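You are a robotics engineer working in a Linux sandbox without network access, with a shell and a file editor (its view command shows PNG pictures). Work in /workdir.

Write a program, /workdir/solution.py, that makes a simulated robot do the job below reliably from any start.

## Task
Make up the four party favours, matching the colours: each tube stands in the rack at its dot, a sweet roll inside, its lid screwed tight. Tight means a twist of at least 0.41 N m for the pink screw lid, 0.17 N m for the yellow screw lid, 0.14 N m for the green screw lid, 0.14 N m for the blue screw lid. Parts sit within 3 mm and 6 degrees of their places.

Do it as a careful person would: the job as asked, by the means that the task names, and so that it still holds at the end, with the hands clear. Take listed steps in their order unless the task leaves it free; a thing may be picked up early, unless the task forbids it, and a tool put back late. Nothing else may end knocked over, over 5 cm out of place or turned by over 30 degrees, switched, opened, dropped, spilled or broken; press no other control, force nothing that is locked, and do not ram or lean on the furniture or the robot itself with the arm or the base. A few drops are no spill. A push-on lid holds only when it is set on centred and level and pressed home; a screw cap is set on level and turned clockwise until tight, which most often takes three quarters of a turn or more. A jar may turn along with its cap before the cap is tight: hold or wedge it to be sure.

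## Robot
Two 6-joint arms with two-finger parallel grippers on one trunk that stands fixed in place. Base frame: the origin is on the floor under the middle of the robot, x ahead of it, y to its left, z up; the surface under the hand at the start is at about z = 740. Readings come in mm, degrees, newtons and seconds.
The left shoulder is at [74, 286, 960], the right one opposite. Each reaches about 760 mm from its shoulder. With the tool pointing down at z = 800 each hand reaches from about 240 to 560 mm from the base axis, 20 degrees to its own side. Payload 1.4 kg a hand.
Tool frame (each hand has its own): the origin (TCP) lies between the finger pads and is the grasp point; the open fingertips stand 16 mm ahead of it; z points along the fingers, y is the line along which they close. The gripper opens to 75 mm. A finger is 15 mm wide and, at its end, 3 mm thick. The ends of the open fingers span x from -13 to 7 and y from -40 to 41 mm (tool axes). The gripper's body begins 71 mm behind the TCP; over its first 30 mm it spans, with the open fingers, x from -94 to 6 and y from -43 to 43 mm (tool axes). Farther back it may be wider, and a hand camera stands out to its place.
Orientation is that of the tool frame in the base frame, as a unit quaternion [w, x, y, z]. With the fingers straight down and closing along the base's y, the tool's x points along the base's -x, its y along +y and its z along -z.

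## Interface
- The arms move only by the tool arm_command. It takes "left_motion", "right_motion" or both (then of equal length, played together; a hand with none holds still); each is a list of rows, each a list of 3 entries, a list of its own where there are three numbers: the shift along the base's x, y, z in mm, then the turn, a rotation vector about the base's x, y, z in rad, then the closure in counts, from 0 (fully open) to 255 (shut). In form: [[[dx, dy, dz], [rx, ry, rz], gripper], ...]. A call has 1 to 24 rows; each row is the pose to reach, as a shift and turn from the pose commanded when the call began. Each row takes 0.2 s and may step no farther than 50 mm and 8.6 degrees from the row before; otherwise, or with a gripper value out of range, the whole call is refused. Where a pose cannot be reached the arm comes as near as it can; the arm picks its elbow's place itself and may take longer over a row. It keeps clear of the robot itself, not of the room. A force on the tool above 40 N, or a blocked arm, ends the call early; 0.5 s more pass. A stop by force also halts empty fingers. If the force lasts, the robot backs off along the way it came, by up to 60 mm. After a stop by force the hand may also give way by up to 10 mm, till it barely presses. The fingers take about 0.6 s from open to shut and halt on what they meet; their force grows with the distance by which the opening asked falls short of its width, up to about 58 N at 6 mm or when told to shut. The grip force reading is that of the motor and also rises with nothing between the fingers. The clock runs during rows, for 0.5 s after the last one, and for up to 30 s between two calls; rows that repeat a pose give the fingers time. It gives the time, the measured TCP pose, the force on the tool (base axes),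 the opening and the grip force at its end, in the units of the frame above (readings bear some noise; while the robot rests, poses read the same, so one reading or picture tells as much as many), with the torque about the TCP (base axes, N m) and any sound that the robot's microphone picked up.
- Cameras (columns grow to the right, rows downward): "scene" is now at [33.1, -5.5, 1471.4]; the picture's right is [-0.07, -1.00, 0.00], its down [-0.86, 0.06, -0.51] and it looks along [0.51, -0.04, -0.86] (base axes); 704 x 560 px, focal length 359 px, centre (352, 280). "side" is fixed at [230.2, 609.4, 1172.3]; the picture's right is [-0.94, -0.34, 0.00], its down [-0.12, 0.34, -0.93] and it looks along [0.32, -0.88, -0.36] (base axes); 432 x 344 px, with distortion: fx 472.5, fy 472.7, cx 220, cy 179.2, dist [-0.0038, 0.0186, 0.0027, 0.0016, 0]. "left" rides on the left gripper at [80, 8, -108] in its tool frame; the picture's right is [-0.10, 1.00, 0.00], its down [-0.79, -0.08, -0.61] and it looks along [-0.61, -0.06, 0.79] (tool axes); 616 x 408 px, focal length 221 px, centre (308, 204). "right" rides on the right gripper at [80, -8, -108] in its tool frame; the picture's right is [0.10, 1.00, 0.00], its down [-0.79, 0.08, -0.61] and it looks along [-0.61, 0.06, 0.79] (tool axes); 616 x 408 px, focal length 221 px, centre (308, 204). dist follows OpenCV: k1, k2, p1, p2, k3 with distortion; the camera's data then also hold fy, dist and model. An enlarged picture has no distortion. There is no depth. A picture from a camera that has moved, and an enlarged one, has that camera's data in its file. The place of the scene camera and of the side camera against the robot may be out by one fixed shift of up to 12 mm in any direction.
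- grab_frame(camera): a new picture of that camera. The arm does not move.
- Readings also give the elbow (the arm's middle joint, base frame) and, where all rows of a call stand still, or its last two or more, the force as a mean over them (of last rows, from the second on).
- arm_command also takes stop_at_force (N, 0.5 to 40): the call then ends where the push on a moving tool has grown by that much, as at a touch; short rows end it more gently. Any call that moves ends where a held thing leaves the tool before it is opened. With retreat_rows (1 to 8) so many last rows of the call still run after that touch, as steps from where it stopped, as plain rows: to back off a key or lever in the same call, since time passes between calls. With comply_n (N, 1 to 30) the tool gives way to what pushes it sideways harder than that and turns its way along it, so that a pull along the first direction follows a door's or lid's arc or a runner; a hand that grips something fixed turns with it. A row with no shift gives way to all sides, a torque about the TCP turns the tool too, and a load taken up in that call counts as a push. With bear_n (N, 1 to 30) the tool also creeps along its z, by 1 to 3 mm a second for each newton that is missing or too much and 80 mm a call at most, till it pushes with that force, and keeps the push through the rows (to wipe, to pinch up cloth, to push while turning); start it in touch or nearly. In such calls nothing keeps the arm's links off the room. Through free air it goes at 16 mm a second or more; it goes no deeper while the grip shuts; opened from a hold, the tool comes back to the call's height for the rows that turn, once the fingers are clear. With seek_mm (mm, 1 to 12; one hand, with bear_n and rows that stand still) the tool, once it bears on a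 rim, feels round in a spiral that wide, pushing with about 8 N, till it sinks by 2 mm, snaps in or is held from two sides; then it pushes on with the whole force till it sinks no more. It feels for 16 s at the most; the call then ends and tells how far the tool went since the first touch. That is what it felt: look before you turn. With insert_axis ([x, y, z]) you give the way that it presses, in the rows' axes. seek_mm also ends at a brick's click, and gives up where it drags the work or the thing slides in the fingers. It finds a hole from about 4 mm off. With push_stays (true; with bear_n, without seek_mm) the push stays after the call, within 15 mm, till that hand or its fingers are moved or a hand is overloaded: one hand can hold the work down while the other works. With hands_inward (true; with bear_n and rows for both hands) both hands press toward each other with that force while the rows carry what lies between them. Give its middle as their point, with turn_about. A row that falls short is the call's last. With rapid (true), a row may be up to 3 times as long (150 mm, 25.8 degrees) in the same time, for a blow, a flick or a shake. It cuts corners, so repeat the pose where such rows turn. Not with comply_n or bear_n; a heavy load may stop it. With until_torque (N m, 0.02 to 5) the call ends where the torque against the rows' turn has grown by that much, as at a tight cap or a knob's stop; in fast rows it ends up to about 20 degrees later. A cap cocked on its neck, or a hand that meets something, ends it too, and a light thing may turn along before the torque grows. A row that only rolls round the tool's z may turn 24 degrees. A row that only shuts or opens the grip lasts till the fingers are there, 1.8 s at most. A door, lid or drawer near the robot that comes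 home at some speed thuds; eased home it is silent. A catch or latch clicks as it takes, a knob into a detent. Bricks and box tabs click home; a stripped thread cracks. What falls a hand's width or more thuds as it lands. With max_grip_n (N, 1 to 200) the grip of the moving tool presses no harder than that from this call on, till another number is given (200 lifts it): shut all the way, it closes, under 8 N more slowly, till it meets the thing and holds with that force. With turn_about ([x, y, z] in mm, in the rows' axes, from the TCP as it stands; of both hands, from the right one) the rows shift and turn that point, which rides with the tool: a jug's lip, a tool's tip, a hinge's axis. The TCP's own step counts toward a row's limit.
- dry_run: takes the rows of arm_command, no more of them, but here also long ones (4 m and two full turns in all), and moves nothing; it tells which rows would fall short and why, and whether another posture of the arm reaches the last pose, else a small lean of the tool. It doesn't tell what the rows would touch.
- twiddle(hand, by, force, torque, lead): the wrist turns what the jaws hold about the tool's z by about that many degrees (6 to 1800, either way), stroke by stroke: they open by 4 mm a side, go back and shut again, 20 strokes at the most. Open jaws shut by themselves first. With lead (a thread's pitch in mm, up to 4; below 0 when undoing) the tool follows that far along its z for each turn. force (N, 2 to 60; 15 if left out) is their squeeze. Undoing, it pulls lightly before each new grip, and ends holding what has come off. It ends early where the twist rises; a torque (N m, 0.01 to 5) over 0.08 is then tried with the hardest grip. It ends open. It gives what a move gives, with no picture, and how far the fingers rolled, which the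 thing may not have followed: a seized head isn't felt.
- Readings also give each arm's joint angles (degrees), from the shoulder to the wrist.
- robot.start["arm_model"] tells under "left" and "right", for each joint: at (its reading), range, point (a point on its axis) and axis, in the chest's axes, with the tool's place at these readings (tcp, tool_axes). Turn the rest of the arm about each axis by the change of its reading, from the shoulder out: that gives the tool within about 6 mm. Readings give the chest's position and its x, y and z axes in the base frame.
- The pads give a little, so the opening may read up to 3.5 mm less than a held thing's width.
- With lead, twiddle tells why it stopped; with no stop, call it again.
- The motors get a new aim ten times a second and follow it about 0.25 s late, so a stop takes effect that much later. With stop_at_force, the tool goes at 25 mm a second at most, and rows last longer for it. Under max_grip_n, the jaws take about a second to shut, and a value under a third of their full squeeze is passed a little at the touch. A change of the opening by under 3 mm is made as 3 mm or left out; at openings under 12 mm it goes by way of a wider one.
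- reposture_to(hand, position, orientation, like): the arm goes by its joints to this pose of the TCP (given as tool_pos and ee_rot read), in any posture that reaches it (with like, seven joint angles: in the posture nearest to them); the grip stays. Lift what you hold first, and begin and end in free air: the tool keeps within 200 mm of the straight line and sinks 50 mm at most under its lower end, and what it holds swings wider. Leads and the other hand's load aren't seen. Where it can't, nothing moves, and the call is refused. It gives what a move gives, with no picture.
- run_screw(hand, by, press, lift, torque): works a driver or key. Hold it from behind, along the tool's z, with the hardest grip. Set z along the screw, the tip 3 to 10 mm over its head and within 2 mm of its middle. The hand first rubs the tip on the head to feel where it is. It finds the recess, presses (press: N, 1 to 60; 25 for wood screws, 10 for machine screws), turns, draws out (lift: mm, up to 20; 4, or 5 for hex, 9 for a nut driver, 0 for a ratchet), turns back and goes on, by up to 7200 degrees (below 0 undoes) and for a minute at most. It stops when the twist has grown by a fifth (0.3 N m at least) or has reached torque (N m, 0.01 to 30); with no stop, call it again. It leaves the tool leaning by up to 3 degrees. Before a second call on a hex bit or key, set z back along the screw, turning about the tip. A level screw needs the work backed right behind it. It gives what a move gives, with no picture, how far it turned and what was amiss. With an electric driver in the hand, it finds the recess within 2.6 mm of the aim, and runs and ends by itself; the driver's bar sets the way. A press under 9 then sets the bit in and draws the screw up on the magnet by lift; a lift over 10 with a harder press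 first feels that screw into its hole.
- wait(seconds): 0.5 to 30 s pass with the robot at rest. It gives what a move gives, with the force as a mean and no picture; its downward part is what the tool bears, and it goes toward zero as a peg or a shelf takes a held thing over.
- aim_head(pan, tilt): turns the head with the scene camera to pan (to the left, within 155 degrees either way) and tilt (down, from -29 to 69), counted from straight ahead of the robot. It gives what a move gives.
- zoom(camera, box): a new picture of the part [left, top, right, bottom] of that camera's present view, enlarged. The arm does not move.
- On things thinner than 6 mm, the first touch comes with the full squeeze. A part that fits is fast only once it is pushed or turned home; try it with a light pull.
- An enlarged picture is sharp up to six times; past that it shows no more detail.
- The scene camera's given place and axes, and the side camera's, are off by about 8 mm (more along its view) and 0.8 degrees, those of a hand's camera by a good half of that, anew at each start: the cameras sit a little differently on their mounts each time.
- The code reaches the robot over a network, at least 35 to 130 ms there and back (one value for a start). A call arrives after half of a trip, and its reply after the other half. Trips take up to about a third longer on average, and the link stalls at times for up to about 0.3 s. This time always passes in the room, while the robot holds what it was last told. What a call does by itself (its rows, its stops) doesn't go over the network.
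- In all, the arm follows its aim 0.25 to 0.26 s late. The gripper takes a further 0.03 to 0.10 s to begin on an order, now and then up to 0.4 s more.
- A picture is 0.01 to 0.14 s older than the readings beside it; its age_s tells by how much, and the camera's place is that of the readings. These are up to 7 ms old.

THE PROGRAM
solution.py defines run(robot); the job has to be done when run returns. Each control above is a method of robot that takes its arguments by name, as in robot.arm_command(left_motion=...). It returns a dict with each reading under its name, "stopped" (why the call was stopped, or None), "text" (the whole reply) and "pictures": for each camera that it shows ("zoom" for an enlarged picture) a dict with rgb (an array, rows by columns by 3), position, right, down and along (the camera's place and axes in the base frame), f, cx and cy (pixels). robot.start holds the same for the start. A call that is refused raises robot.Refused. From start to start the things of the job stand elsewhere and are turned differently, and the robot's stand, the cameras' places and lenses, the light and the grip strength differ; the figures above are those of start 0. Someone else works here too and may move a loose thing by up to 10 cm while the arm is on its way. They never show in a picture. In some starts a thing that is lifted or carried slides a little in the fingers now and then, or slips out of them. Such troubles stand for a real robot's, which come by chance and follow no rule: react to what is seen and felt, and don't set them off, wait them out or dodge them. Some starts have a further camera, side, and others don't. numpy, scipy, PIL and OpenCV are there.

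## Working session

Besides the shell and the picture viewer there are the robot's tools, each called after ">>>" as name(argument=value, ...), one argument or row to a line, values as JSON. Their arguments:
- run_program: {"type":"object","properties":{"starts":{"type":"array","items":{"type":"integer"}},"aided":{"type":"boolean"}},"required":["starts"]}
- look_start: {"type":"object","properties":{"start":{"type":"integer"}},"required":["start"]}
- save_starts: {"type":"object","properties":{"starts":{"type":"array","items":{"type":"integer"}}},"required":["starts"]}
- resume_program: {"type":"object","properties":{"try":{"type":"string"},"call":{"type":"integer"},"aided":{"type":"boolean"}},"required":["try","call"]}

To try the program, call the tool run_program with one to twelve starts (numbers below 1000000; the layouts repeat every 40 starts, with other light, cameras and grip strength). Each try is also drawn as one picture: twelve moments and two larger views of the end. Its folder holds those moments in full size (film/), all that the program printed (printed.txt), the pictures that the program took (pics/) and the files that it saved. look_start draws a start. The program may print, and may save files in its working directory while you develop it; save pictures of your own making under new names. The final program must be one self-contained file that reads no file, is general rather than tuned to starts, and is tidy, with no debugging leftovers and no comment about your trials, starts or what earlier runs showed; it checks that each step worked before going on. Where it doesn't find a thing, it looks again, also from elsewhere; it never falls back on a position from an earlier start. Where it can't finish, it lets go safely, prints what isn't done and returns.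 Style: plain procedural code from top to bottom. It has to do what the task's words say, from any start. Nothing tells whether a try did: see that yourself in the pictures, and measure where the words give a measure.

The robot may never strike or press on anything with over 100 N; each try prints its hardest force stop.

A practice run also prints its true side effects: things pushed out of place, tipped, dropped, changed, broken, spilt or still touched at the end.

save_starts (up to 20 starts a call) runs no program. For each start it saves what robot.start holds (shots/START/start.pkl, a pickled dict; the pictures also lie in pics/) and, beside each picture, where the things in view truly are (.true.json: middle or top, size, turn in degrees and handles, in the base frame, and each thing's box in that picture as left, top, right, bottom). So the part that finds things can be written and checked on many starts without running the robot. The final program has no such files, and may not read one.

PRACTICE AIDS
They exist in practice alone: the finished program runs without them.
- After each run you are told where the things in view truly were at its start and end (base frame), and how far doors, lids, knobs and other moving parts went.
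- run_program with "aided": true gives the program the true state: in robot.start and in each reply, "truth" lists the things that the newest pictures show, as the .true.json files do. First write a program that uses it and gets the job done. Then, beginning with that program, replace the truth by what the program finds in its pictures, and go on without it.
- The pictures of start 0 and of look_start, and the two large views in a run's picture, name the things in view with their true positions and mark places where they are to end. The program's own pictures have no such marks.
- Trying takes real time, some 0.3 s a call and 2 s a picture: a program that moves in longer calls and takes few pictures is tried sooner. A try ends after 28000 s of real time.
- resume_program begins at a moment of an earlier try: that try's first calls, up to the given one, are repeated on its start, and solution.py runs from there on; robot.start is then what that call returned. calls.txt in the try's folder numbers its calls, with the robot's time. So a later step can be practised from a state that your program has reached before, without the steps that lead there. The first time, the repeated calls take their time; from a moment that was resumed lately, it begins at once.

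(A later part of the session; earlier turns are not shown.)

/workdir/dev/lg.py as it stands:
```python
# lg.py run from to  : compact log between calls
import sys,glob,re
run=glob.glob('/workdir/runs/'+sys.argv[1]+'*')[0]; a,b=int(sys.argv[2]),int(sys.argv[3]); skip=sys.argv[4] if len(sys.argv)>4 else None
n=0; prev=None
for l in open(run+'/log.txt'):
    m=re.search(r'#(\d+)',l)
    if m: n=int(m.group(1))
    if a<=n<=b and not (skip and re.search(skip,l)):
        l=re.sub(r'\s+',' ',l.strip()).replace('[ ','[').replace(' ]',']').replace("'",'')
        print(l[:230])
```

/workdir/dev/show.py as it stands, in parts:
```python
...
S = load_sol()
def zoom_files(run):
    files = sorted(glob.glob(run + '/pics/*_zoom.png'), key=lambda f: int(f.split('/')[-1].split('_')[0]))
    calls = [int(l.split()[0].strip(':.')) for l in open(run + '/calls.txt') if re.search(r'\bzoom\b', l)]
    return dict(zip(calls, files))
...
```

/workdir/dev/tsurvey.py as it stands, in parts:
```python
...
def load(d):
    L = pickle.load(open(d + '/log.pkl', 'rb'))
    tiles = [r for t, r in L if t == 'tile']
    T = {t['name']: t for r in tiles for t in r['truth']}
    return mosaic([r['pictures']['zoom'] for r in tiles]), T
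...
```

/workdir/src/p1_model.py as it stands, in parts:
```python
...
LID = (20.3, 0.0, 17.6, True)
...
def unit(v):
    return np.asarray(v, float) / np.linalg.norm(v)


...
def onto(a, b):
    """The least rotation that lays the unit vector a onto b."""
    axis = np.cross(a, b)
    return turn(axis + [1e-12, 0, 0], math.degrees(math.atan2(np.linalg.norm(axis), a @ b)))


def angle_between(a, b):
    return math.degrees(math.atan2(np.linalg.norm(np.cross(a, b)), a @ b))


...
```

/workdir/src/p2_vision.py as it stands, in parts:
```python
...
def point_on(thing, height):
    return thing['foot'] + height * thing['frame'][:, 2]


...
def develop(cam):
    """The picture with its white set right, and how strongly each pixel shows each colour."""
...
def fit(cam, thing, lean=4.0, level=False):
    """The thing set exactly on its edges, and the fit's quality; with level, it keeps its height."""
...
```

View /workdir/dev/m.png

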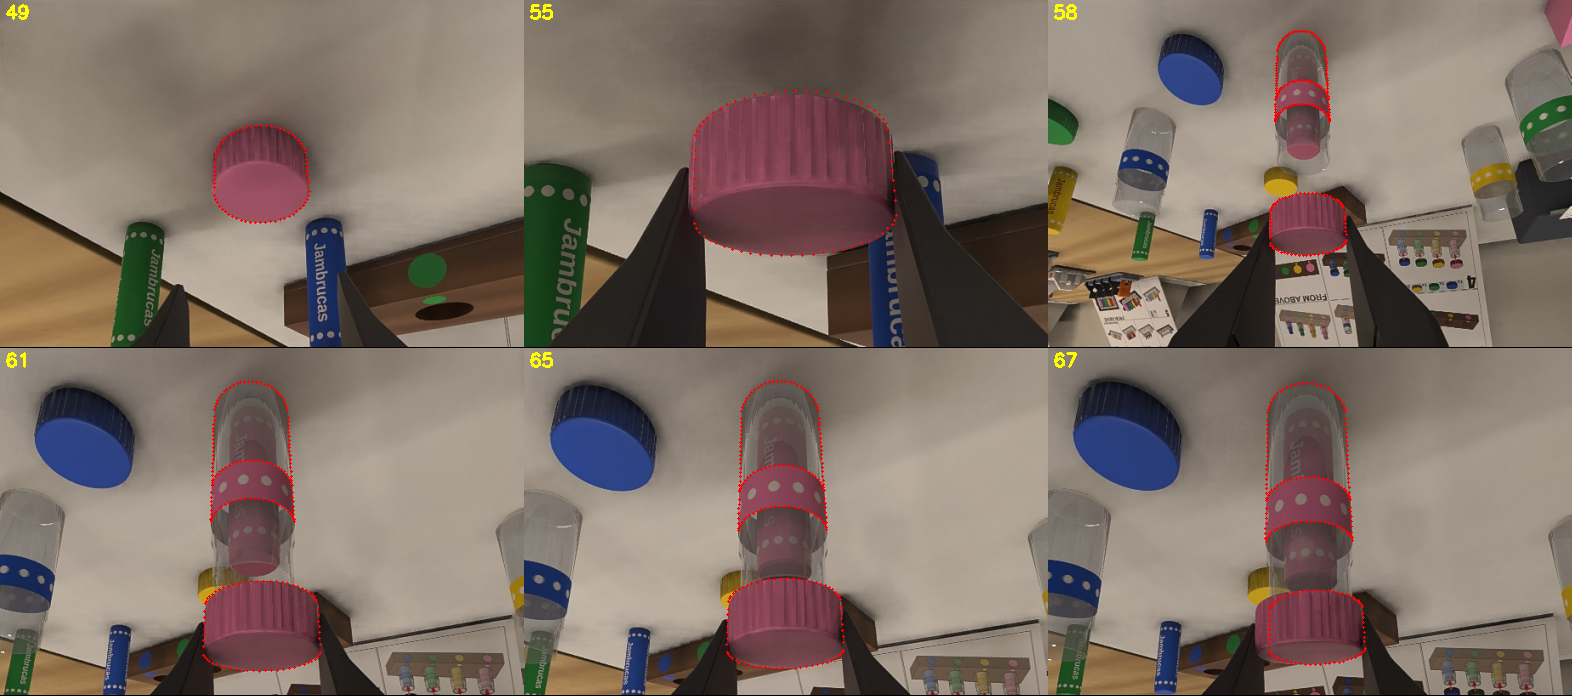

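```bash
cd /workdir/dev; cat > acc.py <<'EOF'
from show import *
np.set_printoptions(precision=2,suppress=True,linewidth=200)
N={'tube':'banded tube','filled':'banded tube','capped':'banded tube','roll':'sweet roll','lid':'screw lid'}
def pairs(runs,load,target):
    out=[]
    for run in runs:
        log=pickle.load(open(run+'/fits.pkl','rb'))[0]; Z=zoom_files(run); by={}
        for e in log: by.setdefault(e[0],{})[e[3]['kind']]=e
        for call,d in by.items():
            if load in d and target in d:
                tr=d[load][5]; c=d[load][3]['colour']; a=tr.get(c+' '+N[load]); b=tr.get(c+' '+N[target]) if target!='rack' else tr.get('brown favour rack')
                if a and b and a['call']==call==b['call'] and b['tilt']==0 and a['tilt']<12 and d[target][4]>0.4:
                    out.append((run,call,Z[call],d[load][1],d[load][3],d[target][3],a,b))
    return out
def cam_of(e): return S.develop({**e[3],'rgb':cv2.imread(e[2])[:,:,::-1].copy()})
if __name__=='__main__':
    P=[e for e in pairs(sorted(glob.glob('/workdir/runs/021*')),'lid','filled') if 840<e[6]['centre'][2]<856]
    seen=set(); Q=[]
    for e in P:
        k=(e[0],e[4]['colour'],e[1]//40)
        if sum(1 for s in Q if (s[0],s[4]['colour'],s[1]//40)==k)<2: Q.append(e)
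    print(len(P),len(Q)); cams=[cam_of(e) for e in Q]
    def test(lean,LID,show=False):
        S.LID=LID; E=[]
        for e,cam in zip(Q,cams):
            lid,q=S.fit(cam,e[4],lean); tube=e[5]
            if lean>1: lid,q=S.fit(cam,lid,lean)
            d=S.onto(tube['frame'][:,2],S.UP)@(S.point_on(lid,9)-S.point_on(tube,45))-(np.array(e[6]['centre'])-e[7]['centre'])
            v=S.unit((lid['foot']-cam['position'])*[1,1,0]); w=np.cross(S.UP,v)
            rel=S.onto(tube['frame'][:,2],S.UP)@lid['frame'][:,2]
            E.append([d@v,d@w,d[2],np.degrees(rel@v),np.degrees(rel@w),e[6]['tilt'],q])
            if show: print(e[0][-2:],e[1],lid['colour'],np.array(E[-1]),'elev %.0f'%(90-S.angle_between(cam['position']-lid['foot'],S.UP)))
        E=np.array(E); print(lean,LID,'median',np.median(E,0),'sd',1.48*np.median(abs(E-np.median(E,0)),0)[:5],'worst',abs(E[:,0]).max().round(1))
    test(0.1,(20.3,0,17.6,True)); test(4,(20.3,0,17.6,True),True)
    for L in ((20.3,0.4,17.6),(20.3,0,17.2),(20.3,0.4,17.2),(20.2,0.2,17.4),(20.4,0.2,17.4)): test(4,(*L,True))
EOF
python3 acc.py | cut -c1-170
```

```text
99 57
0.1 (20.3, 0, 17.6, True) median [-0.33 -0.02  0.19  0.2   0.02  1.    0.69] sd [0.85 0.38 0.93 0.31 0.2 ] worst 30.4
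40 57 pink [-1.36 -0.09  1.44 -2.46 -0.85  2.    0.47] elev 60
40 61 pink [ 0.16 -0.42  0.96  4.01  1.84  4.    0.73] elev 61
40 287 yellow [-2.01  0.52  1.66  1.22 -0.06  1.    0.44] elev 30
40 289 yellow [-1.89 -0.08  1.48  0.9   0.54  1.    0.61] elev 30
40 570 green [-0.4   0.49  0.5   0.27  0.84  1.    0.64] elev 50
40 572 green [-0.5   0.08  0.72 -0.44  0.42  1.    0.61] elev 50
40 777 blue [-0.51 -0.26  1.08  0.82 -2.44  1.    0.63] elev 58
40 779 blue [ 0.04 -0.42 -0.51 -0.47 -1.76  1.    0.56] elev 57
41 69 pink [-0.83  0.7   1.04  0.96  0.08  0.    0.67] elev 37
41 71 pink [-0.59  0.    0.89  0.86 -0.97  0.    0.66] elev 37
41 108 pink [ 0.15  0.14 -0.38  1.25 -0.15  1.    0.73] elev 29
41 110 pink [-0.72 -0.14  0.07  0.85 -0.21  0.    0.76] elev 28
41 398 yellow [-1.   -0.04  1.47  0.41 -2.91  1.    0.56] elev 55
41 400 yellow [-0.92 -0.01 -0.25  0.02  0.2   0.    0.67] elev 56
42 57 pink [-0.92 -0.04  0.87  0.42  0.44  0.    0.79] elev 28
42 59 pink [-0.49 -0.21  0.41  0.24 -0.05  0.    0.76] elev 28
42 325 yellow [-0.64  0.37 -0.29  0.95  1.69  0.    0.64] elev 60
42 327 yellow [-1.01 -0.23  0.5   0.01  2.62  0.    0.63] elev 60
42 543 green [ 0.21 -0.2   0.35  0.23  0.44  0.    0.79] elev 42
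42 545 green [-0.16  0.47  0.8   0.03  0.05  0.    0.83] elev 42
42 761 blue [ 0.24 -0.57 -0.11  2.55 -1.64  2.    0.67] elev 56
42 763 blue [-0.08 -0.13  0.26  2.82 -1.75  2.    0.71] elev 56
43 63 pink [-1.35  0.93  1.66 -2.25  0.91  5.    0.57] elev 57
43 65 pink [ 0.02 -0.14  0.04 -1.69  0.93  4.    0.67] elev 57
43 393 yellow [ 0.31  0.01 -0.96  0.43 -0.86  0.    0.74] elev 49
43 395 yellow [ 0.41  0.21  0.    0.6  -1.4   0.    0.6 ] elev 49
43 401 yellow [-0.37 -0.02 -0.12  0.72 -0.64  0.    0.67] elev 49
43 403 yellow [ 0.14  0.42 -0.36 -0.25 -0.67  0.    0.73] elev 48
43 618 green [-0.11 -0.31  0.42  0.57 -2.69  1.    0.66] elev 57
43 620 green [-0.91 -0.69  0.59  0.79 -1.97  1.    0.69] elev 58
43 787 blue [-2.48  0.25  3.92 -4.05 -0.57  0.    0.49] elev 39
43 789 blue [-1.99 -0.45  3.3  -3.04  0.3   0.    0.51] elev 39
44 61 pink [-1.64  0.36  0.83 -0.34  0.13  1.    0.77] elev 29
44 63 pink [-1.56 -0.22  0.66 -0.4  -0.01  2.    0.7 ] elev 28
45 71 pink [ 0.87 -0.55 -0.6   0.81  1.26  2.    0.69] elev 50
45 73 pink [0.09 0.8  0.66 1.03 2.62 1.   0.61] elev 49
45 246 yellow [-1.77  0.1   1.55  1.72  1.23  1.    0.61] elev 31
45 248 yellow [-2.51  0.97  1.97  1.33  0.82  0.    0.66] elev 31
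45 474 green [-0.24  0.52 -0.03 -0.21 -0.    1.    0.74] elev 29
45 476 green [-0.58  0.22  0.06  0.43 -0.66  0.    0.56] elev 29
46 63 pink [-1.15  0.24  1.24 -0.18  0.77  2.    0.79] elev 46
46 65 pink [-2.68  0.54  3.02  0.29  1.01  1.    0.71] elev 47
46 83 pink [-0.66 -0.4   0.97  3.23  0.06  2.    0.66] elev 47
46 85 pink [-0.62  0.2   0.91  1.61  0.32  1.    0.8 ] elev 46
46 307 yellow [-0.06  0.13 -0.02  2.68 -0.73  3.    0.79] elev 48
46 309 yellow [-1.46 -0.03  0.55  2.5  -0.23  2.    0.83] elev 48
46 503 green [-1.07 -0.19  1.37 -0.29  0.35  1.    0.6 ] elev 30
46 505 green [ 0.56 -0.29  0.16  1.24  0.77  1.    0.77] elev 30
46 546 green [-0.17 -0.13  0.54  1.72 -0.03  2.    0.8 ] elev 21
46 548 green [ 0.5  -0.25  0.01  1.37 -0.21  1.    0.79] elev 20
46 790 blue [ 0.13  0.32 -0.26  0.2  -0.16  0.    0.79] elev 38
46 792 blue [-0.27 -0.39 -0.24 -0.04  0.18  0.    0.83] elev 38
47 61 pink [ 0.13 -0.01 -0.53  0.58 -0.21  0.    0.8 ] elev 31
47 63 pink [ 0.45 -0.07 -0.03 -0.15  0.03  1.    0.83] elev 30
47 296 yellow [ 0.49 -0.54  0.32  1.07  0.36  1.    0.77] elev 31
47 298 yellow [-0.1  -0.49 -0.43  0.4   0.2   1.    0.67] elev 30
47 502 green [-30.42   0.39  91.27   0.32  -0.61   2.     0.74] elev 58
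4 (20.3, 0, 17.6, True) median [-0.5  -0.03  0.5   0.43  0.03  1.    0.69] sd [0.88 0.38 0.79 0.89 0.95] worst 30.4
4 (20.3, 0.4, 17.6, True) median [-0.98 -0.02  0.66  0.21 -0.06  1.    0.7 ] sd [0.79 0.35 0.71 0.8  0.87] worst 30.6
4 (20.3, 0, 17.2, True) median [-0.9  -0.03  1.07  0.17 -0.02  1.    0.7 ] sd [0.84 0.36 0.71 0.83 0.97] worst 30.6
4 (20.3, 0.4, 17.2, True) median [-1.35 -0.02  1.15 -0.38 -0.05  1.    0.74] sd [0.8  0.36 0.7  0.76 0.69] worst 30.9
4 (20.2, 0.2, 17.4, True) median [-1.46 -0.06  1.23  0.25 -0.02  1.    0.7 ] sd [0.82 0.35 0.76 0.93 0.79] worst 30.9
4 (20.4, 0.2, 17.4, True) median [-0.51 -0.05  0.47  0.09 -0.06  1.    0.71] sd [0.78 0.35 0.67 0.83 0.84] worst 30.3
```

```bash
cd /workdir/dev; f() { python3 lg.py $1 $2 $3 '^ *(>|#|true|both|the )' | sed 's/| roll.*|/|/; s/SURVEY.*\(drift.*\]\]\).*rack/S \1/' | cut -c1-200; }; for a in "021_start42 263 263" "021_start42 294 294" "021_start43 585 585" "021_start45 409 409" "021_start45 440 440" "021_start47 470 470" "021_start45 17 17" "021_start47 602 602" "021_start41 679 679"; do echo "== $a"; f $a; done; python3 show.py 021_start42 3 0.85 263 294; cp m.png m1.png; python3 show.py 021_start45 3 0.85 409 440 17; cp m.png m2.png;  python3 show.py 021_start47 3 0.85 470 602 55; python3 -c "
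import cv2,numpy as np
cv2.imwrite('m.png',np.vstack([cv2.imread(f) for f in ('m1.png','m2.png','m.png')]))"
```

```text
== 021_start42 263 263
fit #263 yellow lid m0.86 q0.80 [377.1 46.6 861.6] moved [-0.1 0. 0.] lean [0.2 0.3] lid [379, 46, 867] y-64 t1 | tube [376, 44, 785] y77 t0
fit #263 yellow filled m0.54 q0.28 [404.3 87.2 680.4] moved [22.5 28. -71.] lean [4.8 3.2] lid [379, 46, 867] y-64 t1 | tube [376, 44, 785] y77 t0
fit #263 yellow filled m0.58 q0.39 [402.4 85.4 670.8] moved [2.8 3.5 -11.5] lean [10.2 9.5] lid [379, 46, 867] y-64 t1 | tube [376, 44, 785] y77 t0
TROUBLE #263 the yellow filled isnt where the map has it
== 021_start42 294 294
fit #294 yellow lid m0.87 q0.79 [376.6 47.2 864.3] moved [0. -0.2 0.2] lean [-0.4 -0.1] lid [379, 47, 870] y-28 t1 | tube [376, 44, 785] y77 t0
fit #294 yellow filled m0.57 q0.35 [371.4 96.3 681.1] moved [0.7 37.7 -70.6] lean [1.6 6.9] lid [379, 47, 870] y-28 t1 | tube [376, 44, 785] y77 t0
fit #294 yellow filled m0.58 q0.43 [370.8 93.1 673.] moved [-0.7 2.5 -10.6] lean [2.5 14.6] lid [379, 47, 870] y-28 t1 | tube [376, 44, 785] y77 t0
TROUBLE #294 the yellow filled isnt where the map has it
== 021_start43 585 585
fit #585 green lid m0.85 q0.63 [302.4 170. 861.8] moved [0. -0. -0.1] lean [-0. -0.2] lid [301, 171, 870] y-151 t1 | tube [307, 178, 785] y50 t0
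fit #585 green filled m0.53 q0.41 [332.5 165.8 732.6] moved [13.8 -6.2 -21.4] lean [6.9 -2.6] lid [301, 171, 870] y-151 t1 | tube [307, 178, 785] y50 t0
fit #585 green filled m0.50 q0.16 [334.2 165.3 736.3] moved [-2.5 0. 0.] lean [7.5 -3.8] lid [301, 171, 870] y-151 t1 | tube [307, 178, 785] y50 t0
TROUBLE #585 the green filled isnt where the map has it
== 021_start45 409 409
fit #409 green lid m0.77 q0.56 [303.6 135.2 862.8] moved [-0.1 -0.1 0.5] lean [-0.1 -0.1] lid [303, 135, 871] y7 t1 | tube [300, 136, 785] y-146 t0
fit #409 green lid m0.77 q0.57 [303.6 135.1 862.7] moved [0. -0. -0.] lean [-0.1 -0.1] lid [303, 135, 871] y7 t1 | tube [300, 136, 785] y-146 t0
fit #409 green filled m0.63 q0.31 [330.5 115.9 696.9] moved [14.7 -14.8 -51.6] lean [-0.5 -5.7] lid [303, 135, 871] y7 t1 | tube [300, 136, 785] y-146 t0
fit #409 green filled m0.60 q0.39 [335.8 109.2 668.8] moved [4.6 -1.9 -32.4] lean [5.8 -5.4] lid [303, 135, 871] y7 t1 | tube [300, 136, 785] y-146 t0
TROUBLE #409 the green filled isnt where the map has it
== 021_start45 440 440
fit #440 green lid m0.78 q0.60 [306.6 134.2 862.6] moved [0.5 -0.1 -0.6] lean [-0.5 0.1] lid [306, 134, 871] y7 t1 | tube [300, 136, 785] y-146 t0
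fit #440 green filled m0.70 q0.43 [342.7 138.5 673.1] moved [29.9 -2. -76.1] lean [7.1 -3.7] lid [306, 134, 871] y7 t1 | tube [300, 136, 785] y-146 t0
fit #440 green filled m0.63 q0.50 [343.5 137.7 654.3] moved [3.7 0.6 -22.3] lean [14.7 -2.7] lid [306, 134, 871] y7 t1 | tube [300, 136, 785] y-146 t0
TROUBLE #440 the green filled isnt where the map has it
== 021_start47 470 470
fit #470 green lid m0.82 q0.71 [408.5 120.6 865.2] moved [-0.3 -0. 0.2] lean [-0.2 0.] lid [405, 122, 874] y151 t1 | tube [403, 128, 785] y-24 t0
fit #470 green filled m0.74 q0.33 [439.7 121.5 698.1] moved [15.2 -6.5 -50.9] lean [1.1 -5.7] lid [405, 122, 874] y151 t1 | tube [403, 128, 785] y-24 t0
fit #470 green filled m0.71 q0.67 [454.6 118.6 655.1] moved [9.3 -0.8 -46.1] lean [1.6 -5.9] lid [405, 122, 874] y151 t1 | tube [403, 128, 785] y-24 t0
TROUBLE #470 the green filled isnt where the map has it
== 021_start45 17 17
fit #17 pink roll m0.53 q0.95 [462. -262.4 743.4] moved [-6.4 -0.5 2.6] lean [-1. -0.2] lid [444, -123, 749] y-96 t0 | tube [344, 70, 785] y-104 t0
fit #17 pink roll m0.90 q0.95 [462. -262.4 743.5] moved [-0. -0. 0.1] lean [-1. -0.2] lid [444, -123, 749] y-96 t0 | tube [344, 70, 785] y-104 t0
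TROUBLE #17 the pink roll isnt where the map has it
== 021_start47 602 602
fit #602 blue lid m0.83 q0.74 [361. -32.8 863.7] moved [0.5 -0.7 0.4] lean [0.1 -0.4]
fit #602 blue filled m0.54 q0.27 [376. -49.7 751.] moved [0.8 -2.5 -2.4] lean [0.3 -1.3]
fit #602 blue filled m0.64 q0.17 [372.3 -46.5 776.1] moved [-4.3 5.2 19.5] lean [4.1 -5.3]
TROUBLE #602 the blue filled isnt where it was
== 021_start41 679 679
fit #679 green lid m0.86 q0.73 [371.2 104.6 860.7] moved [0.4 -0.1 -0.4] lean [0.5 -0.2] lid [372, 106, 869] y-133 t0 | tube [373, 108, 785] y103 t0
fit #679 green filled m0.53 q0.32 [388.7 92.1 750.9] moved [3. -1.1 -3.4] lean [2.7 -0.2] lid [372, 106, 869] y-133 t0 | tube [373, 108, 785] y103 t0
fit #679 green filled m0.55 q0.14 [395.8 84.8 739.6] moved [5.7 -5.5 -15.] lean [5. -1.7] lid [372, 106, 869] y-133 t0 | tube [373, 108, 785] y103 t0
TROUBLE #679 the green filled isnt where it was
```

View /workdir/dev/m.png

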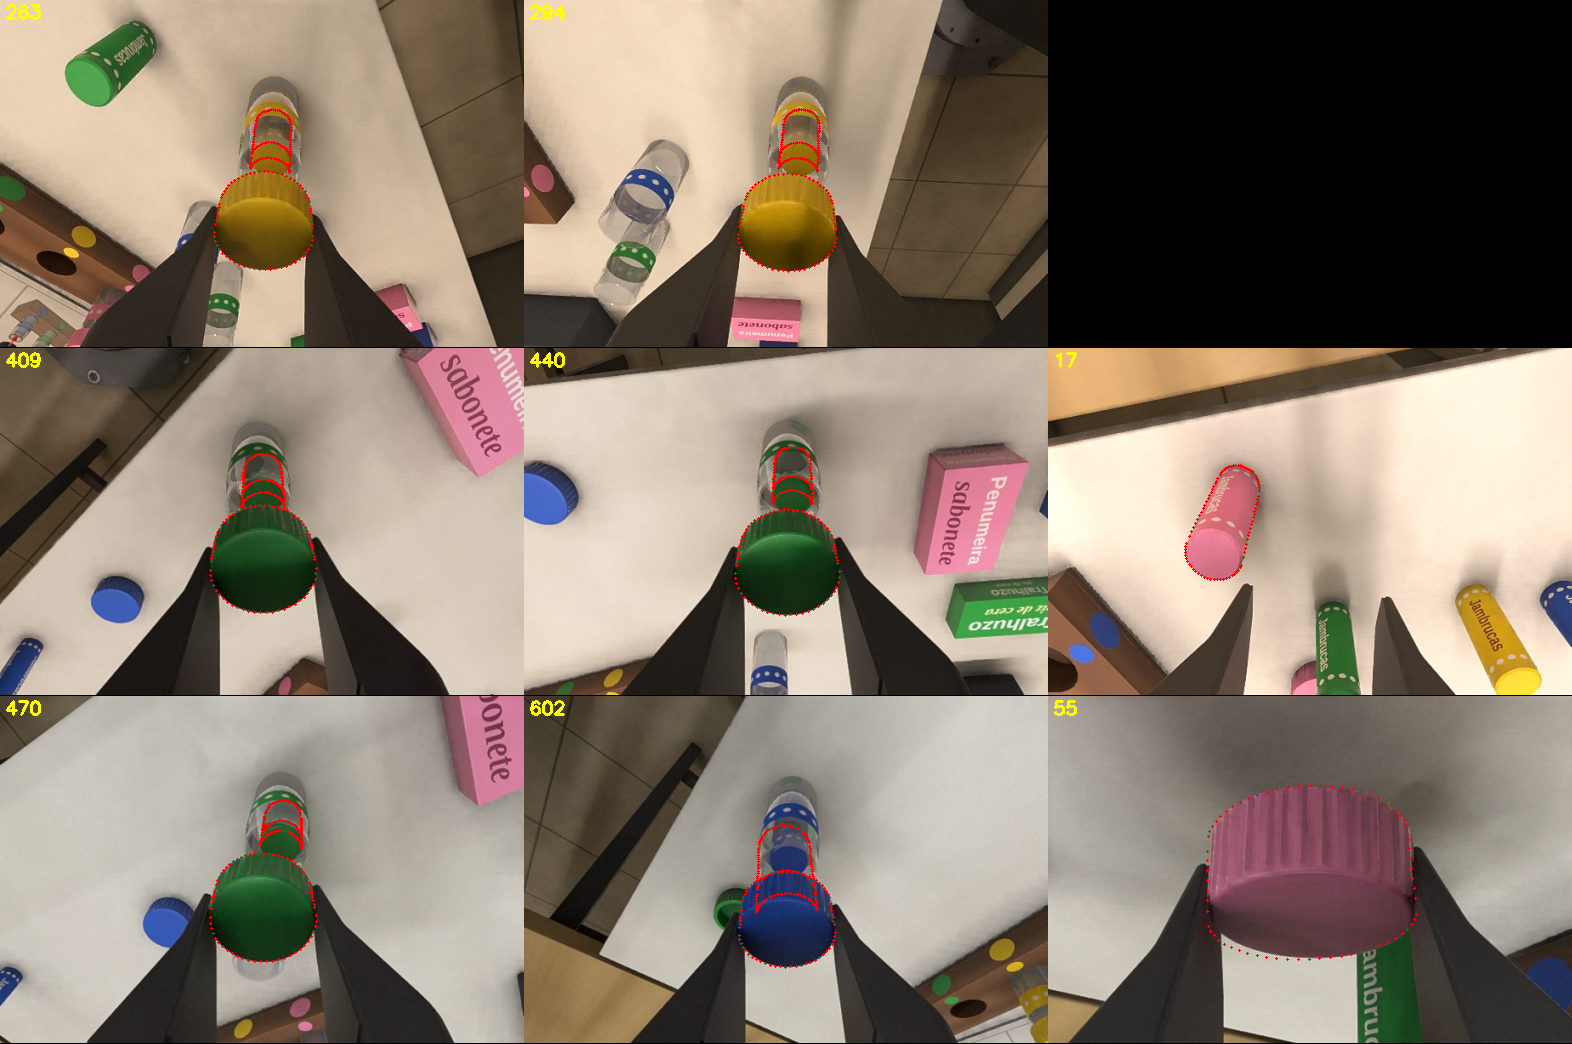

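```bash
cd /workdir/dev; f() { python3 lg.py $1 $2 $3 "^ *($4)" | sed 's/ Tz [^g]*gap/ g/; s/drift.*rack/ /; s/stopped in row.*/STOP/' | cut -c1-$5; }; echo 47; f 021_start47 494 507 'true|both|the |fit.*filled' 150; echo 45;  f 021_start45 612 655 'true|both|the |>|fit.*(tube|filled).*q1|#6[1-3]' 200; echo 41; f 021_start41 292 316 'true|both|the |fit #30[04]' 150
```

```text
47
#494 753.7 l n3 [392.3 -43.1 758.8] err [0.1 0.3 0.] 0.3 j6 53 F [-0.5 0.8 0.] g 40.0 28.2 {max_grip_n: 30}
> lift
#495 755.0 l n4 [393.3 -43.3 780.] err [1. -0.2 -0.8] 0.1 j6 53 F [5.5 -5.3 -1.3] g 40.0 28.2
fit #496 green lid m0.88 q0.57 [392.2 -43.4 761.2] moved [-0.4 -0.5 0.8] lean [-0. -0.1] lid [391, -37, 769] y-172 t0 | roll [405, 130, 782] y40 t0 | 
fit #496 green lid m0.89 q0.59 [392.2 -43.4 761.2] moved [0. -0. -0.] lean [-0.1 -0.1] lid [391, -37, 769] y-172 t0 | roll [405, 130, 782] y40 t0 | tu
> bring_over
#497 757.0 l n6 [392.4 -43.5 859.1] err [-0.9 -0.2 -0.9] 0.2 j6 53 F [-0.2 1.1 -1.1] g 40.0 28.6
#498 759.8 l n11 [408.9 121.9 878.3] err [0. -1.1 0.7] 0.3 j6 35 F [3.5 -2.9 -0.3] g 40.0 28.6
fit #499 green lid m0.83 q0.73 [407.4 121.9 859.9] moved [-0.4 0.1 0.4] lean [0. -0.1] lid [406, 123, 869] y-172 t2 | roll [405, 130, 782] y40 t0 | tu
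> line_up
#500 761.8 l n6 [430.4 134.2 858.8] err [-1.6 1.4 0.6] 0.3 j6 33 F [-3.7 1.1 -0.3] g 40.0 28.1
#501 763.6 l n6 [430.8 128.2 856.4] err [0.9 -0. 1.2] 0.3 j6 33 F [0. 0.3 0.8] g 40.0 28.0
fit #502 green lid m0.88 q0.69 [429.3 128.4 838.2] moved [-0.1 0.1 0.2] lean [0.6 -3.3] lid [429, 131, 848] y-173 t2 | roll [405, 130, 782] y40 t0 | t
#503 766.4 l n10 [444.2 135.7 790.1] err [0.1 -1.6 0.3] 0.6 j6 31 F [-0.3 -0.3 0.1] g 40.0 28.8
#504 768.1 l n6 [441.3 133.5 785.7] err [-0.7 0.8 -1.1] 0.3 j6 32 F [-2.4 0.9 -0.2] g 40.0 28.3
fit #505 green lid m0.57 q0.21 [430.5 125.4 768.2] moved [-2.2 -0.7 6.5] lean [-0.7 -3.7] lid [440, 137, 780] y156 t78 | roll [404, 130, 782] y41 t0 |
fit #505 green lid m0.54 q0.16 [433.8 132.9 771.7] moved [-0.4 0.1 1.2] lean [-0.7 -3.7] lid [440, 137, 780] y156 t78 | roll [404, 130, 782] y41 t0 | 
TROUBLE #505 the green lid isnt where it was
> put_down
#506 769.9 l n5 [441.6 133.5 818.8] err [0.3 -0. -1.9] 0.1 j6 32 F [0.5 -0.5 -1.9] g 40.0 28.7
> set_on_table
#507 771.5 l n4 [441.3 133.7 863.3] err [-0.3 0.2 0.2] 0.0 j6 32 F [0.1 0.3 -0.7] g 40.0 29.0
45
fit #612 blue roll m0.78 q0.64 [293.4 -158.6 742.] moved [0.9 1.5 -0.6] lean [-0.4 -1.6] lid [315, -44, 749] y86 t0 | roll [295, -167, 778] y125 t0 | tube [394, 18, 785] y32 t0
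fit #614 blue roll m0.83 q0.62 [293.3 -159.8 742.7] moved [-0.2 -0.1 1.2] lean [-0.6 -1.9] lid [315, -44, 749] y86 t0 | roll [295, -167, 778] y125 t0 | tube [394, 18, 785] y32 t0
fit #618 blue roll m0.77 q0.34 [296.1 -157.1 754.] moved [8.2 6.7 -9.] lean [6.2 3.6] lid [315, -44, 749] y86 t0 | roll [295, -167, 798] y125 t0 | tube [394, 18, 785] y32 t0
fit #618 blue roll m0.80 q0.43 [298.1 -155.5 748.2] moved [5.7 4.4 -5.] lean [9. 7.3] lid [315, -44, 749] y86 t0 | roll [295, -167, 798] y125 t0 | tube [394, 18, 785] y32 t0
fit #621 blue roll m0.80 q0.47 [389.1 15.8 867.5] moved [-4.3 -3.3 6.4] lean [-3.2 -0.6] lid [315, -44, 749] y86 t0 | roll [386, -2, 906] y137 t11 | tube [394, 18, 785] y32 t0
fit #621 blue roll m0.75 q0.47 [385.6 11.3 875.8] moved [-7.1 -8.5 9.6] lean [-7.8 -10.9] lid [315, -44, 749] y86 t0 | roll [386, -2, 906] y137 t11 | tube [394, 18, 785] y32 t0
fit #621 blue tube m0.75 q0.96 [388.6 31.3 745.5] moved [-0.1 -0. -0.4] lean [0.6 -2.2] lid [315, -44, 749] y86 t0 | roll [386, -2, 906] y137 t11 | tube [394, 18, 785] y32 t0
fit #621 blue tube m0.76 q0.96 [388.6 31.2 745.7] moved [-0.1 -0.1 0.3] lean [0.6 -2.3] lid [315, -44, 749] y86 t0 | roll [386, -2, 906] y137 t11 | tube [394, 18, 785] y32 t0
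fit #624 blue roll m0.76 q0.51 [390.9 30.7 841.2] moved [4.4 7.1 -2.9] lean [3.9 -2.2] lid [315, -44, 749] y86 t0 | roll [387, 8, 886] y137 t11 | tube [394, 18, 785] y32 t0
fit #624 blue roll m0.79 q0.54 [390.9 30.6 841.2] moved [0.1 0.1 -0.] lean [4. -2.1] lid [315, -44, 749] y86 t0 | roll [387, 8, 886] y137 t11 | tube [394, 18, 785] y32 t0
fit #627 blue roll m0.79 q0.53 [389.7 23.1 852.4] moved [-2.6 -3.8 3.1] lean [-1.6 -5.1] lid [315, -44, 749] y86 t0 | roll [383, 3, 893] y137 t13 | tube [394, 18, 785] y32 t0
fit #627 blue roll m0.78 q0.48 [384.9 16.6 862.9] moved [-7.6 -11.5 10.2] lean [-7.7 -12.5] lid [315, -44, 749] y86 t0 | roll [383, 3, 893] y137 t13 | tube [394, 18, 785] y32 t0
fit #630 blue roll m0.77 q0.50 [392.6 27.2 844.2] moved [4.4 5. -4.1] lean [2.7 1.9] lid [315, -44, 749] y86 t0 | roll [387, 7, 891] y137 t9 | tube [394, 18, 785] y32 t0
fit #630 blue roll m0.80 q0.52 [392.4 27. 844.6] moved [-0.2 -0.4 0.4] lean [2.7 1.6] lid [315, -44, 749] y86 t0 | roll [387, 7, 891] y137 t9 | tube [394, 18, 785] y32 t0
fit #633 blue roll m0.78 q0.46 [387.8 22.9 846.5] moved [-3.4 -5.5 4.6] lean [-1.1 -6.1] lid [315, -44, 749] y86 t0 | roll [382, 2, 887] y137 t13 | tube [394, 18, 785] y32 t0
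fit #633 blue roll m0.78 q0.47 [387. 21.7 848.4] moved [-0.6 -2.4 2.5] lean [-2.6 -7.8] lid [315, -44, 749] y86 t0 | roll [382, 2, 887] y137 t13 | tube [394, 18, 785] y32 t0
fit #636 blue roll m0.81 q0.48 [391.3 24.2 842.] moved [0.5 -0.7 1.2] lean [0.2 -2.5] lid [315, -44, 749] y86 t0 | roll [390, 10, 882] y137 t6 | tube [394, 18, 785] y32 t0
fit #636 blue roll m0.81 q0.45 [391. 23.8 842.9] moved [-0.1 -0.2 1.5] lean [-0.2 -3.] lid [315, -44, 749] y86 t0 | roll [390, 10, 882] y137 t6 | tube [394, 18, 785] y32 t0
fit #638 blue roll m0.81 q0.43 [386.8 23.6 847.6] moved [-4.4 -6.1 7.7] lean [-3.1 -7.1] lid [315, -44, 749] y86 t0 | roll [388, 13, 880] y137 t6 | tube [394, 18, 785] y32 t0
fit #638 blue roll m0.78 q0.40 [386.6 23.3 848.2] moved [-0.4 -0.5 0.6] lean [-3.4 -7.5] lid [315, -44, 749] y86 t0 | roll [388, 13, 880] y137 t6 | tube [394, 18, 785] y32 t0
#640 1047.9 r n6 [389.3 19.4 916.4] err [-0.3 -1.4 0.1] 0.5 j6 -3 F [-1. -1.2 -0.9] g 20.2 14.4
fit #641 blue roll m0.79 q0.42 [391.4 26.6 832.3] moved [4.1 5.7 -7.3] lean [4.3 2.5] lid [315, -44, 749] y86 t0 | roll [394, 16, 873] y137 t1 | tube [394, 18, 785] y32 t0
fit #641 blue roll m0.82 q0.49 [392.3 27.7 829.] moved [3.5 2.6 -2.8] lean [6.3 4.7] lid [315, -44, 749] y86 t0 | roll [394, 16, 873] y137 t1 | tube [394, 18, 785] y32 t0
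#642 1049.4 r n4 [374. 9.5 927.1] err [-0.1 -0.7 -1.] 0.3 j6 -3 F [2.5 2.4 0.4] g 20.2 15.4
#643 1051.2 r n6 [377.6 7.4 925.8] err [0. 0.8 0.7] 0.2 j6 -3 F [0.8 0.5 -0.1] g 20.2 14.9
fit #644 blue roll m0.78 q0.47 [391.3 27.5 837.8] moved [3.3 3.2 -2.3] lean [1.4 0.5] lid [315, -44, 749] y86 t0 | roll [386, 9, 883] y137 t9 | tube [394, 18, 785] y32 t0
fit #644 blue roll m0.78 q0.51 [392.3 28.7 835.5] moved [1.9 2.9 -1.5] lean [2.3 2.2] lid [315, -44, 749] y86 t0 | roll [386, 9, 883] y137 t9 | tube [394, 18, 785] y32 t0
#645 1052.6 r n3 [369.1 0.8 931.3] err [-0.2 0.2 -0.1] 0.5 j6 -3 F [1.2 1.5 0.] g 20.2 15.2
#646 1054.3 r n6 [372.5 -4. 928.3] err [-0.3 -1. -0.1] 0.3 j6 -4 F [-3.6 -2.6 -1.8] g 20.2 14.6
fit #647 blue roll m0.79 q0.55 [389.4 24.2 841.5] moved [-0.4 -0.8 0.8] lean [0.5 -3.] lid [315, -44, 749] y86 t0 | roll [382, 1, 885] y137 t14 | tube [394, 18, 785] y32 t0
fit #647 blue roll m0.78 q0.51 [388.8 23.4 842.8] moved [-0.7 -1.3 2.1] lean [-0.3 -4.3] lid [315, -44, 749] y86 t0 | roll [382, 1, 885] y137 t14 | tube [394, 18, 785] y32 t0
#648 1059.7 r n23 [387.9 13.9 888.8] err [16. 15.6 15.] 6.1 j6 -4 F [1.1 1. 9.3] g 20.2 14.9
#649 1063.3 r n15 [361.4 -12.1 849.8] err [-10.3 -10.9 -11.6] 4.1 j6 -4 F [-1.4 -1.9 2.3] g 20.2 15.6
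fit #650 blue tube m0.46 q0.21 [388.1 35.8 745.] moved [5.5 8.2 -10.] lean [10.2 4.1] lid [310, -46, 749] y84 t0 | roll [361, -23, 815] y132 t19 | tube [354, -29, 787] y46 t16
fit #650 blue tube m0.50 q0.30 [386.8 34.3 743.5] moved [1.3 2. -1.5] lean [12.5 7.3] lid [310, -46, 749] y84 t0 | roll [361, -23, 815] y132 t19 | tube [354, -29, 787] y46 t16
TROUBLE #650 the blue tube isnt where it was
#651 1065.0 r n5 [356.1 -17. 880.] err [-5.3 -4.9 -4.8] 1.6 j6 -4 F [1.4 0.5 -1.4] g 20.2 14.8
#652 1068.1 r n12 [284.7 -177.9 864.8] err [1.2 1.1 1.3] 0.6 j6 -45 F [1.2 1.4 0.1] g 20.2 15.0
fit #653 blue roll m0.59 q0.26 [285.6 -158.3 778.8] moved [-1.8 -6. 2.7] lean [3.5 4.5] lid [297, -51, 749] y73 t0 | roll [285, -184, 831] y155 t16 | tube [282, -193, 787] y112 t8
fit #653 blue roll m0.65 q0.26 [284.1 -161.6 779.3] moved [-1.3 -0.9 -0.8] lean [5.4 8.7] lid [297, -51, 749] y73 t0 | roll [285, -184, 831] y155 t16 | tube [282, -193, 787] y112 t8
TROUBLE #653 the blue roll isnt where it was
#654 1069.2 r n2 [282.4 -180.2 851.5] err [-1.1 -1.2 0.] 0.5 j6 -46 F [-0.6 1.1 -1.7] g 20.2 14.6
#655 1070.8 r n16 [286.4 -177.2 848.7] err [4. 3. 42.2] 0.8 j6 -46 F [-0.2 0. 2.1] g 20.2 15.5 {stop_at_force: 6} STOP
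41
#292 455.2 r n3 [457.8 -129.4 858.8] err [-1. -0.3 -1.] 0.1 j6 0 F [2.7 0.4 -0.9] g 39.3 0.1
> close_in
fit #293 yellow roll m0.82 q0.85 [468.6 -126.6 761.2] moved [-4.8 -2.7 2.7] lean [-7.5 -3.2] lid [444, 39, 749] y-68 t0 | roll [462, -138, 778] y130 t
fit #293 yellow roll m0.84 q0.84 [468.6 -126.6 761.3] moved [-0.1 -0. 0.] lean [-7.5 -3.3] lid [444, 39, 749] y-68 t0 | roll [462, -138, 778] y130 t0 
#294 456.4 r n2 [454.5 -131.6 862.1] err [0.4 1.3 -0.4] 0.3 j6 0 F [1.9 1.1 -0.5] g 39.3 0.0
fit #295 yellow roll m0.84 q0.86 [469. -126.9 761.8] moved [-0.3 0.5 0.5] lean [-7.8 -3.4] lid [444, 39, 749] y-68 t0 | roll [462, -138, 778] y130 t0 
#296 458.6 r n2 [453.2 -136.2 836.9] err [-0.9 -2.8 1.5] 0.1 j6 -1 F [-0.8 -0.4 0.5] g 39.3 0.1 {stop_at_force: 20}
#297 459.6 r n2 [453.4 -133.8 835.2] err [-0.7 -0.4 -0.2] 0.3 j6 -1 F [-1.7 -0.7 1.2] g 39.3 0.0 {stop_at_force: 20}
#298 462.0 r n3 [454.4 -132.1 835.4] err [1. 1.7 0.2] 0.4 j6 0 F [0.3 0.4 -0.2] g 20.2 11.7 {max_grip_n: 15}
> lift
#299 463.5 r n4 [453.8 -130.5 856.3] err [-0.6 1.6 -1.1] 0.3 j6 0 F [1.8 -0.5 -1.1] g 20.2 11.4
> bring_over
#301 466.1 r n8 [453.3 -131.1 976.1] err [-0.5 -0.6 -0.2] 0.2 j6 0 F [-0.7 -0.6 -1.3] g 20.2 11.3
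#302 470.5 r n19 [417.5 174.8 979.1] err [1.8 0.8 2.8] 0.7 j6 4 F [-3.4 -3.8 -1.8] g 20.2 11.4
#303 471.3 r n3 [422.3 181.9 976.2] err [-8.4 -12.1 20.4] 5.0 j6 4 F [-2.1 -3.4 -0.7] g 20.2 11.9 right hand out of reach, approached as far as the ar
TROUBLE #304 the yellow tube isnt where the map has it
> put_down
#305 472.6 r n2 [419.5 178.4 964.8] err [-2.8 -3.5 -11.4] 2.0 j6 4 F [-11. -15.9 -7.5] g 20.2 11.4
> set_on_table
#306 477.9 r n20 [462.1 -127.1 857.2] err [-3.9 -2.6 -9.3] 1.8 j6 34 F [2.2 1.5 -0.6] g 20.2 11.3
#307 478.9 r n2 [466.8 -124.2 865.6] err [0.8 0.3 -0.9] 0.5 j6 35 F [2. 0.8 -1.1] g 20.2 12.1
fit #308 yellow roll m0.84 q0.59 [467.2 -124.2 788.5] moved [-1.6 0.4 1.3] lean [-0. -0.3] lid [444, 39, 749] y-68 t0 | roll [467, -139, 813] y93 t12 
fit #308 yellow roll m0.84 q0.59 [467.2 -124.2 788.5] moved [0. -0. 0.] lean [0. -0.3] lid [444, 39, 749] y-68 t0 | roll [467, -139, 813] y93 t12 | tu
#309 480.1 r n2 [467.9 -124.2 855.9] err [0.3 0.6 2.7] 0.2 j6 34 F [-0.3 -0.8 0.7] g 20.2 11.4
> lower_till_touch
#310 482.9 r n16 [471. -125.7 830.4] err [3.1 -1.5 19.5] 1.0 j6 34 F [1.5 2.4 0.7] g 20.2 11.1 {stop_at_force: 6} STOP
#311 484.5 r n5 [470.2 -125.8 829.3] err [-0.8 -0.1 2.9] 0.7 j6 34 F [-2. -0.3 3.3] g 20.2 11.7
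#312 485.9 r n4 [470.3 -125.1 829.4] err [0.1 0.7 -2.9] 0.6 j6 34 F [-1.8 -0.8 2.5] g 20.2 12.0
> let_go
#313 487.1 r n2 [469.9 -125.1 829.4] err [-0.4 0. 0.] 0.3 j6 34 F [0.4 1.4 0.1] g 35.2 0.1
#314 488.8 r n5 [468.5 -125.7 870.2] err [-1.4 -0.6 -2.5] 0.2 j6 34 F [0.5 -0.3 -1.4] g 35.2 0.2
#315 489.8 r n2 [468. -126.9 889.3] err [-0.5 -1.2 -0.9] 0.1 j6 34 F [0. 0.3 -1.8] g 35.2 0.0
#316 493.7 r n16 [251.7 -427.7 1021.3] err [1.7 2.3 1.3] 0.5 j6 -28 F [-0.6 1.5 -0.6] g 35.2 0.0
```

```bash
cd /workdir/dev; python3 show.py 021_start45 3 0.85 614 618 621p 621 627 641; cp m.png m1.png; python3 show.py 021_start41 3 0.85 295 300p 300;  python3 -c "
import cv2,numpy as np
cv2.imwrite('m.png',np.vstack([cv2.imread(f) for f in ('m1.png','m.png')]))"
```

```text
(no output)
```

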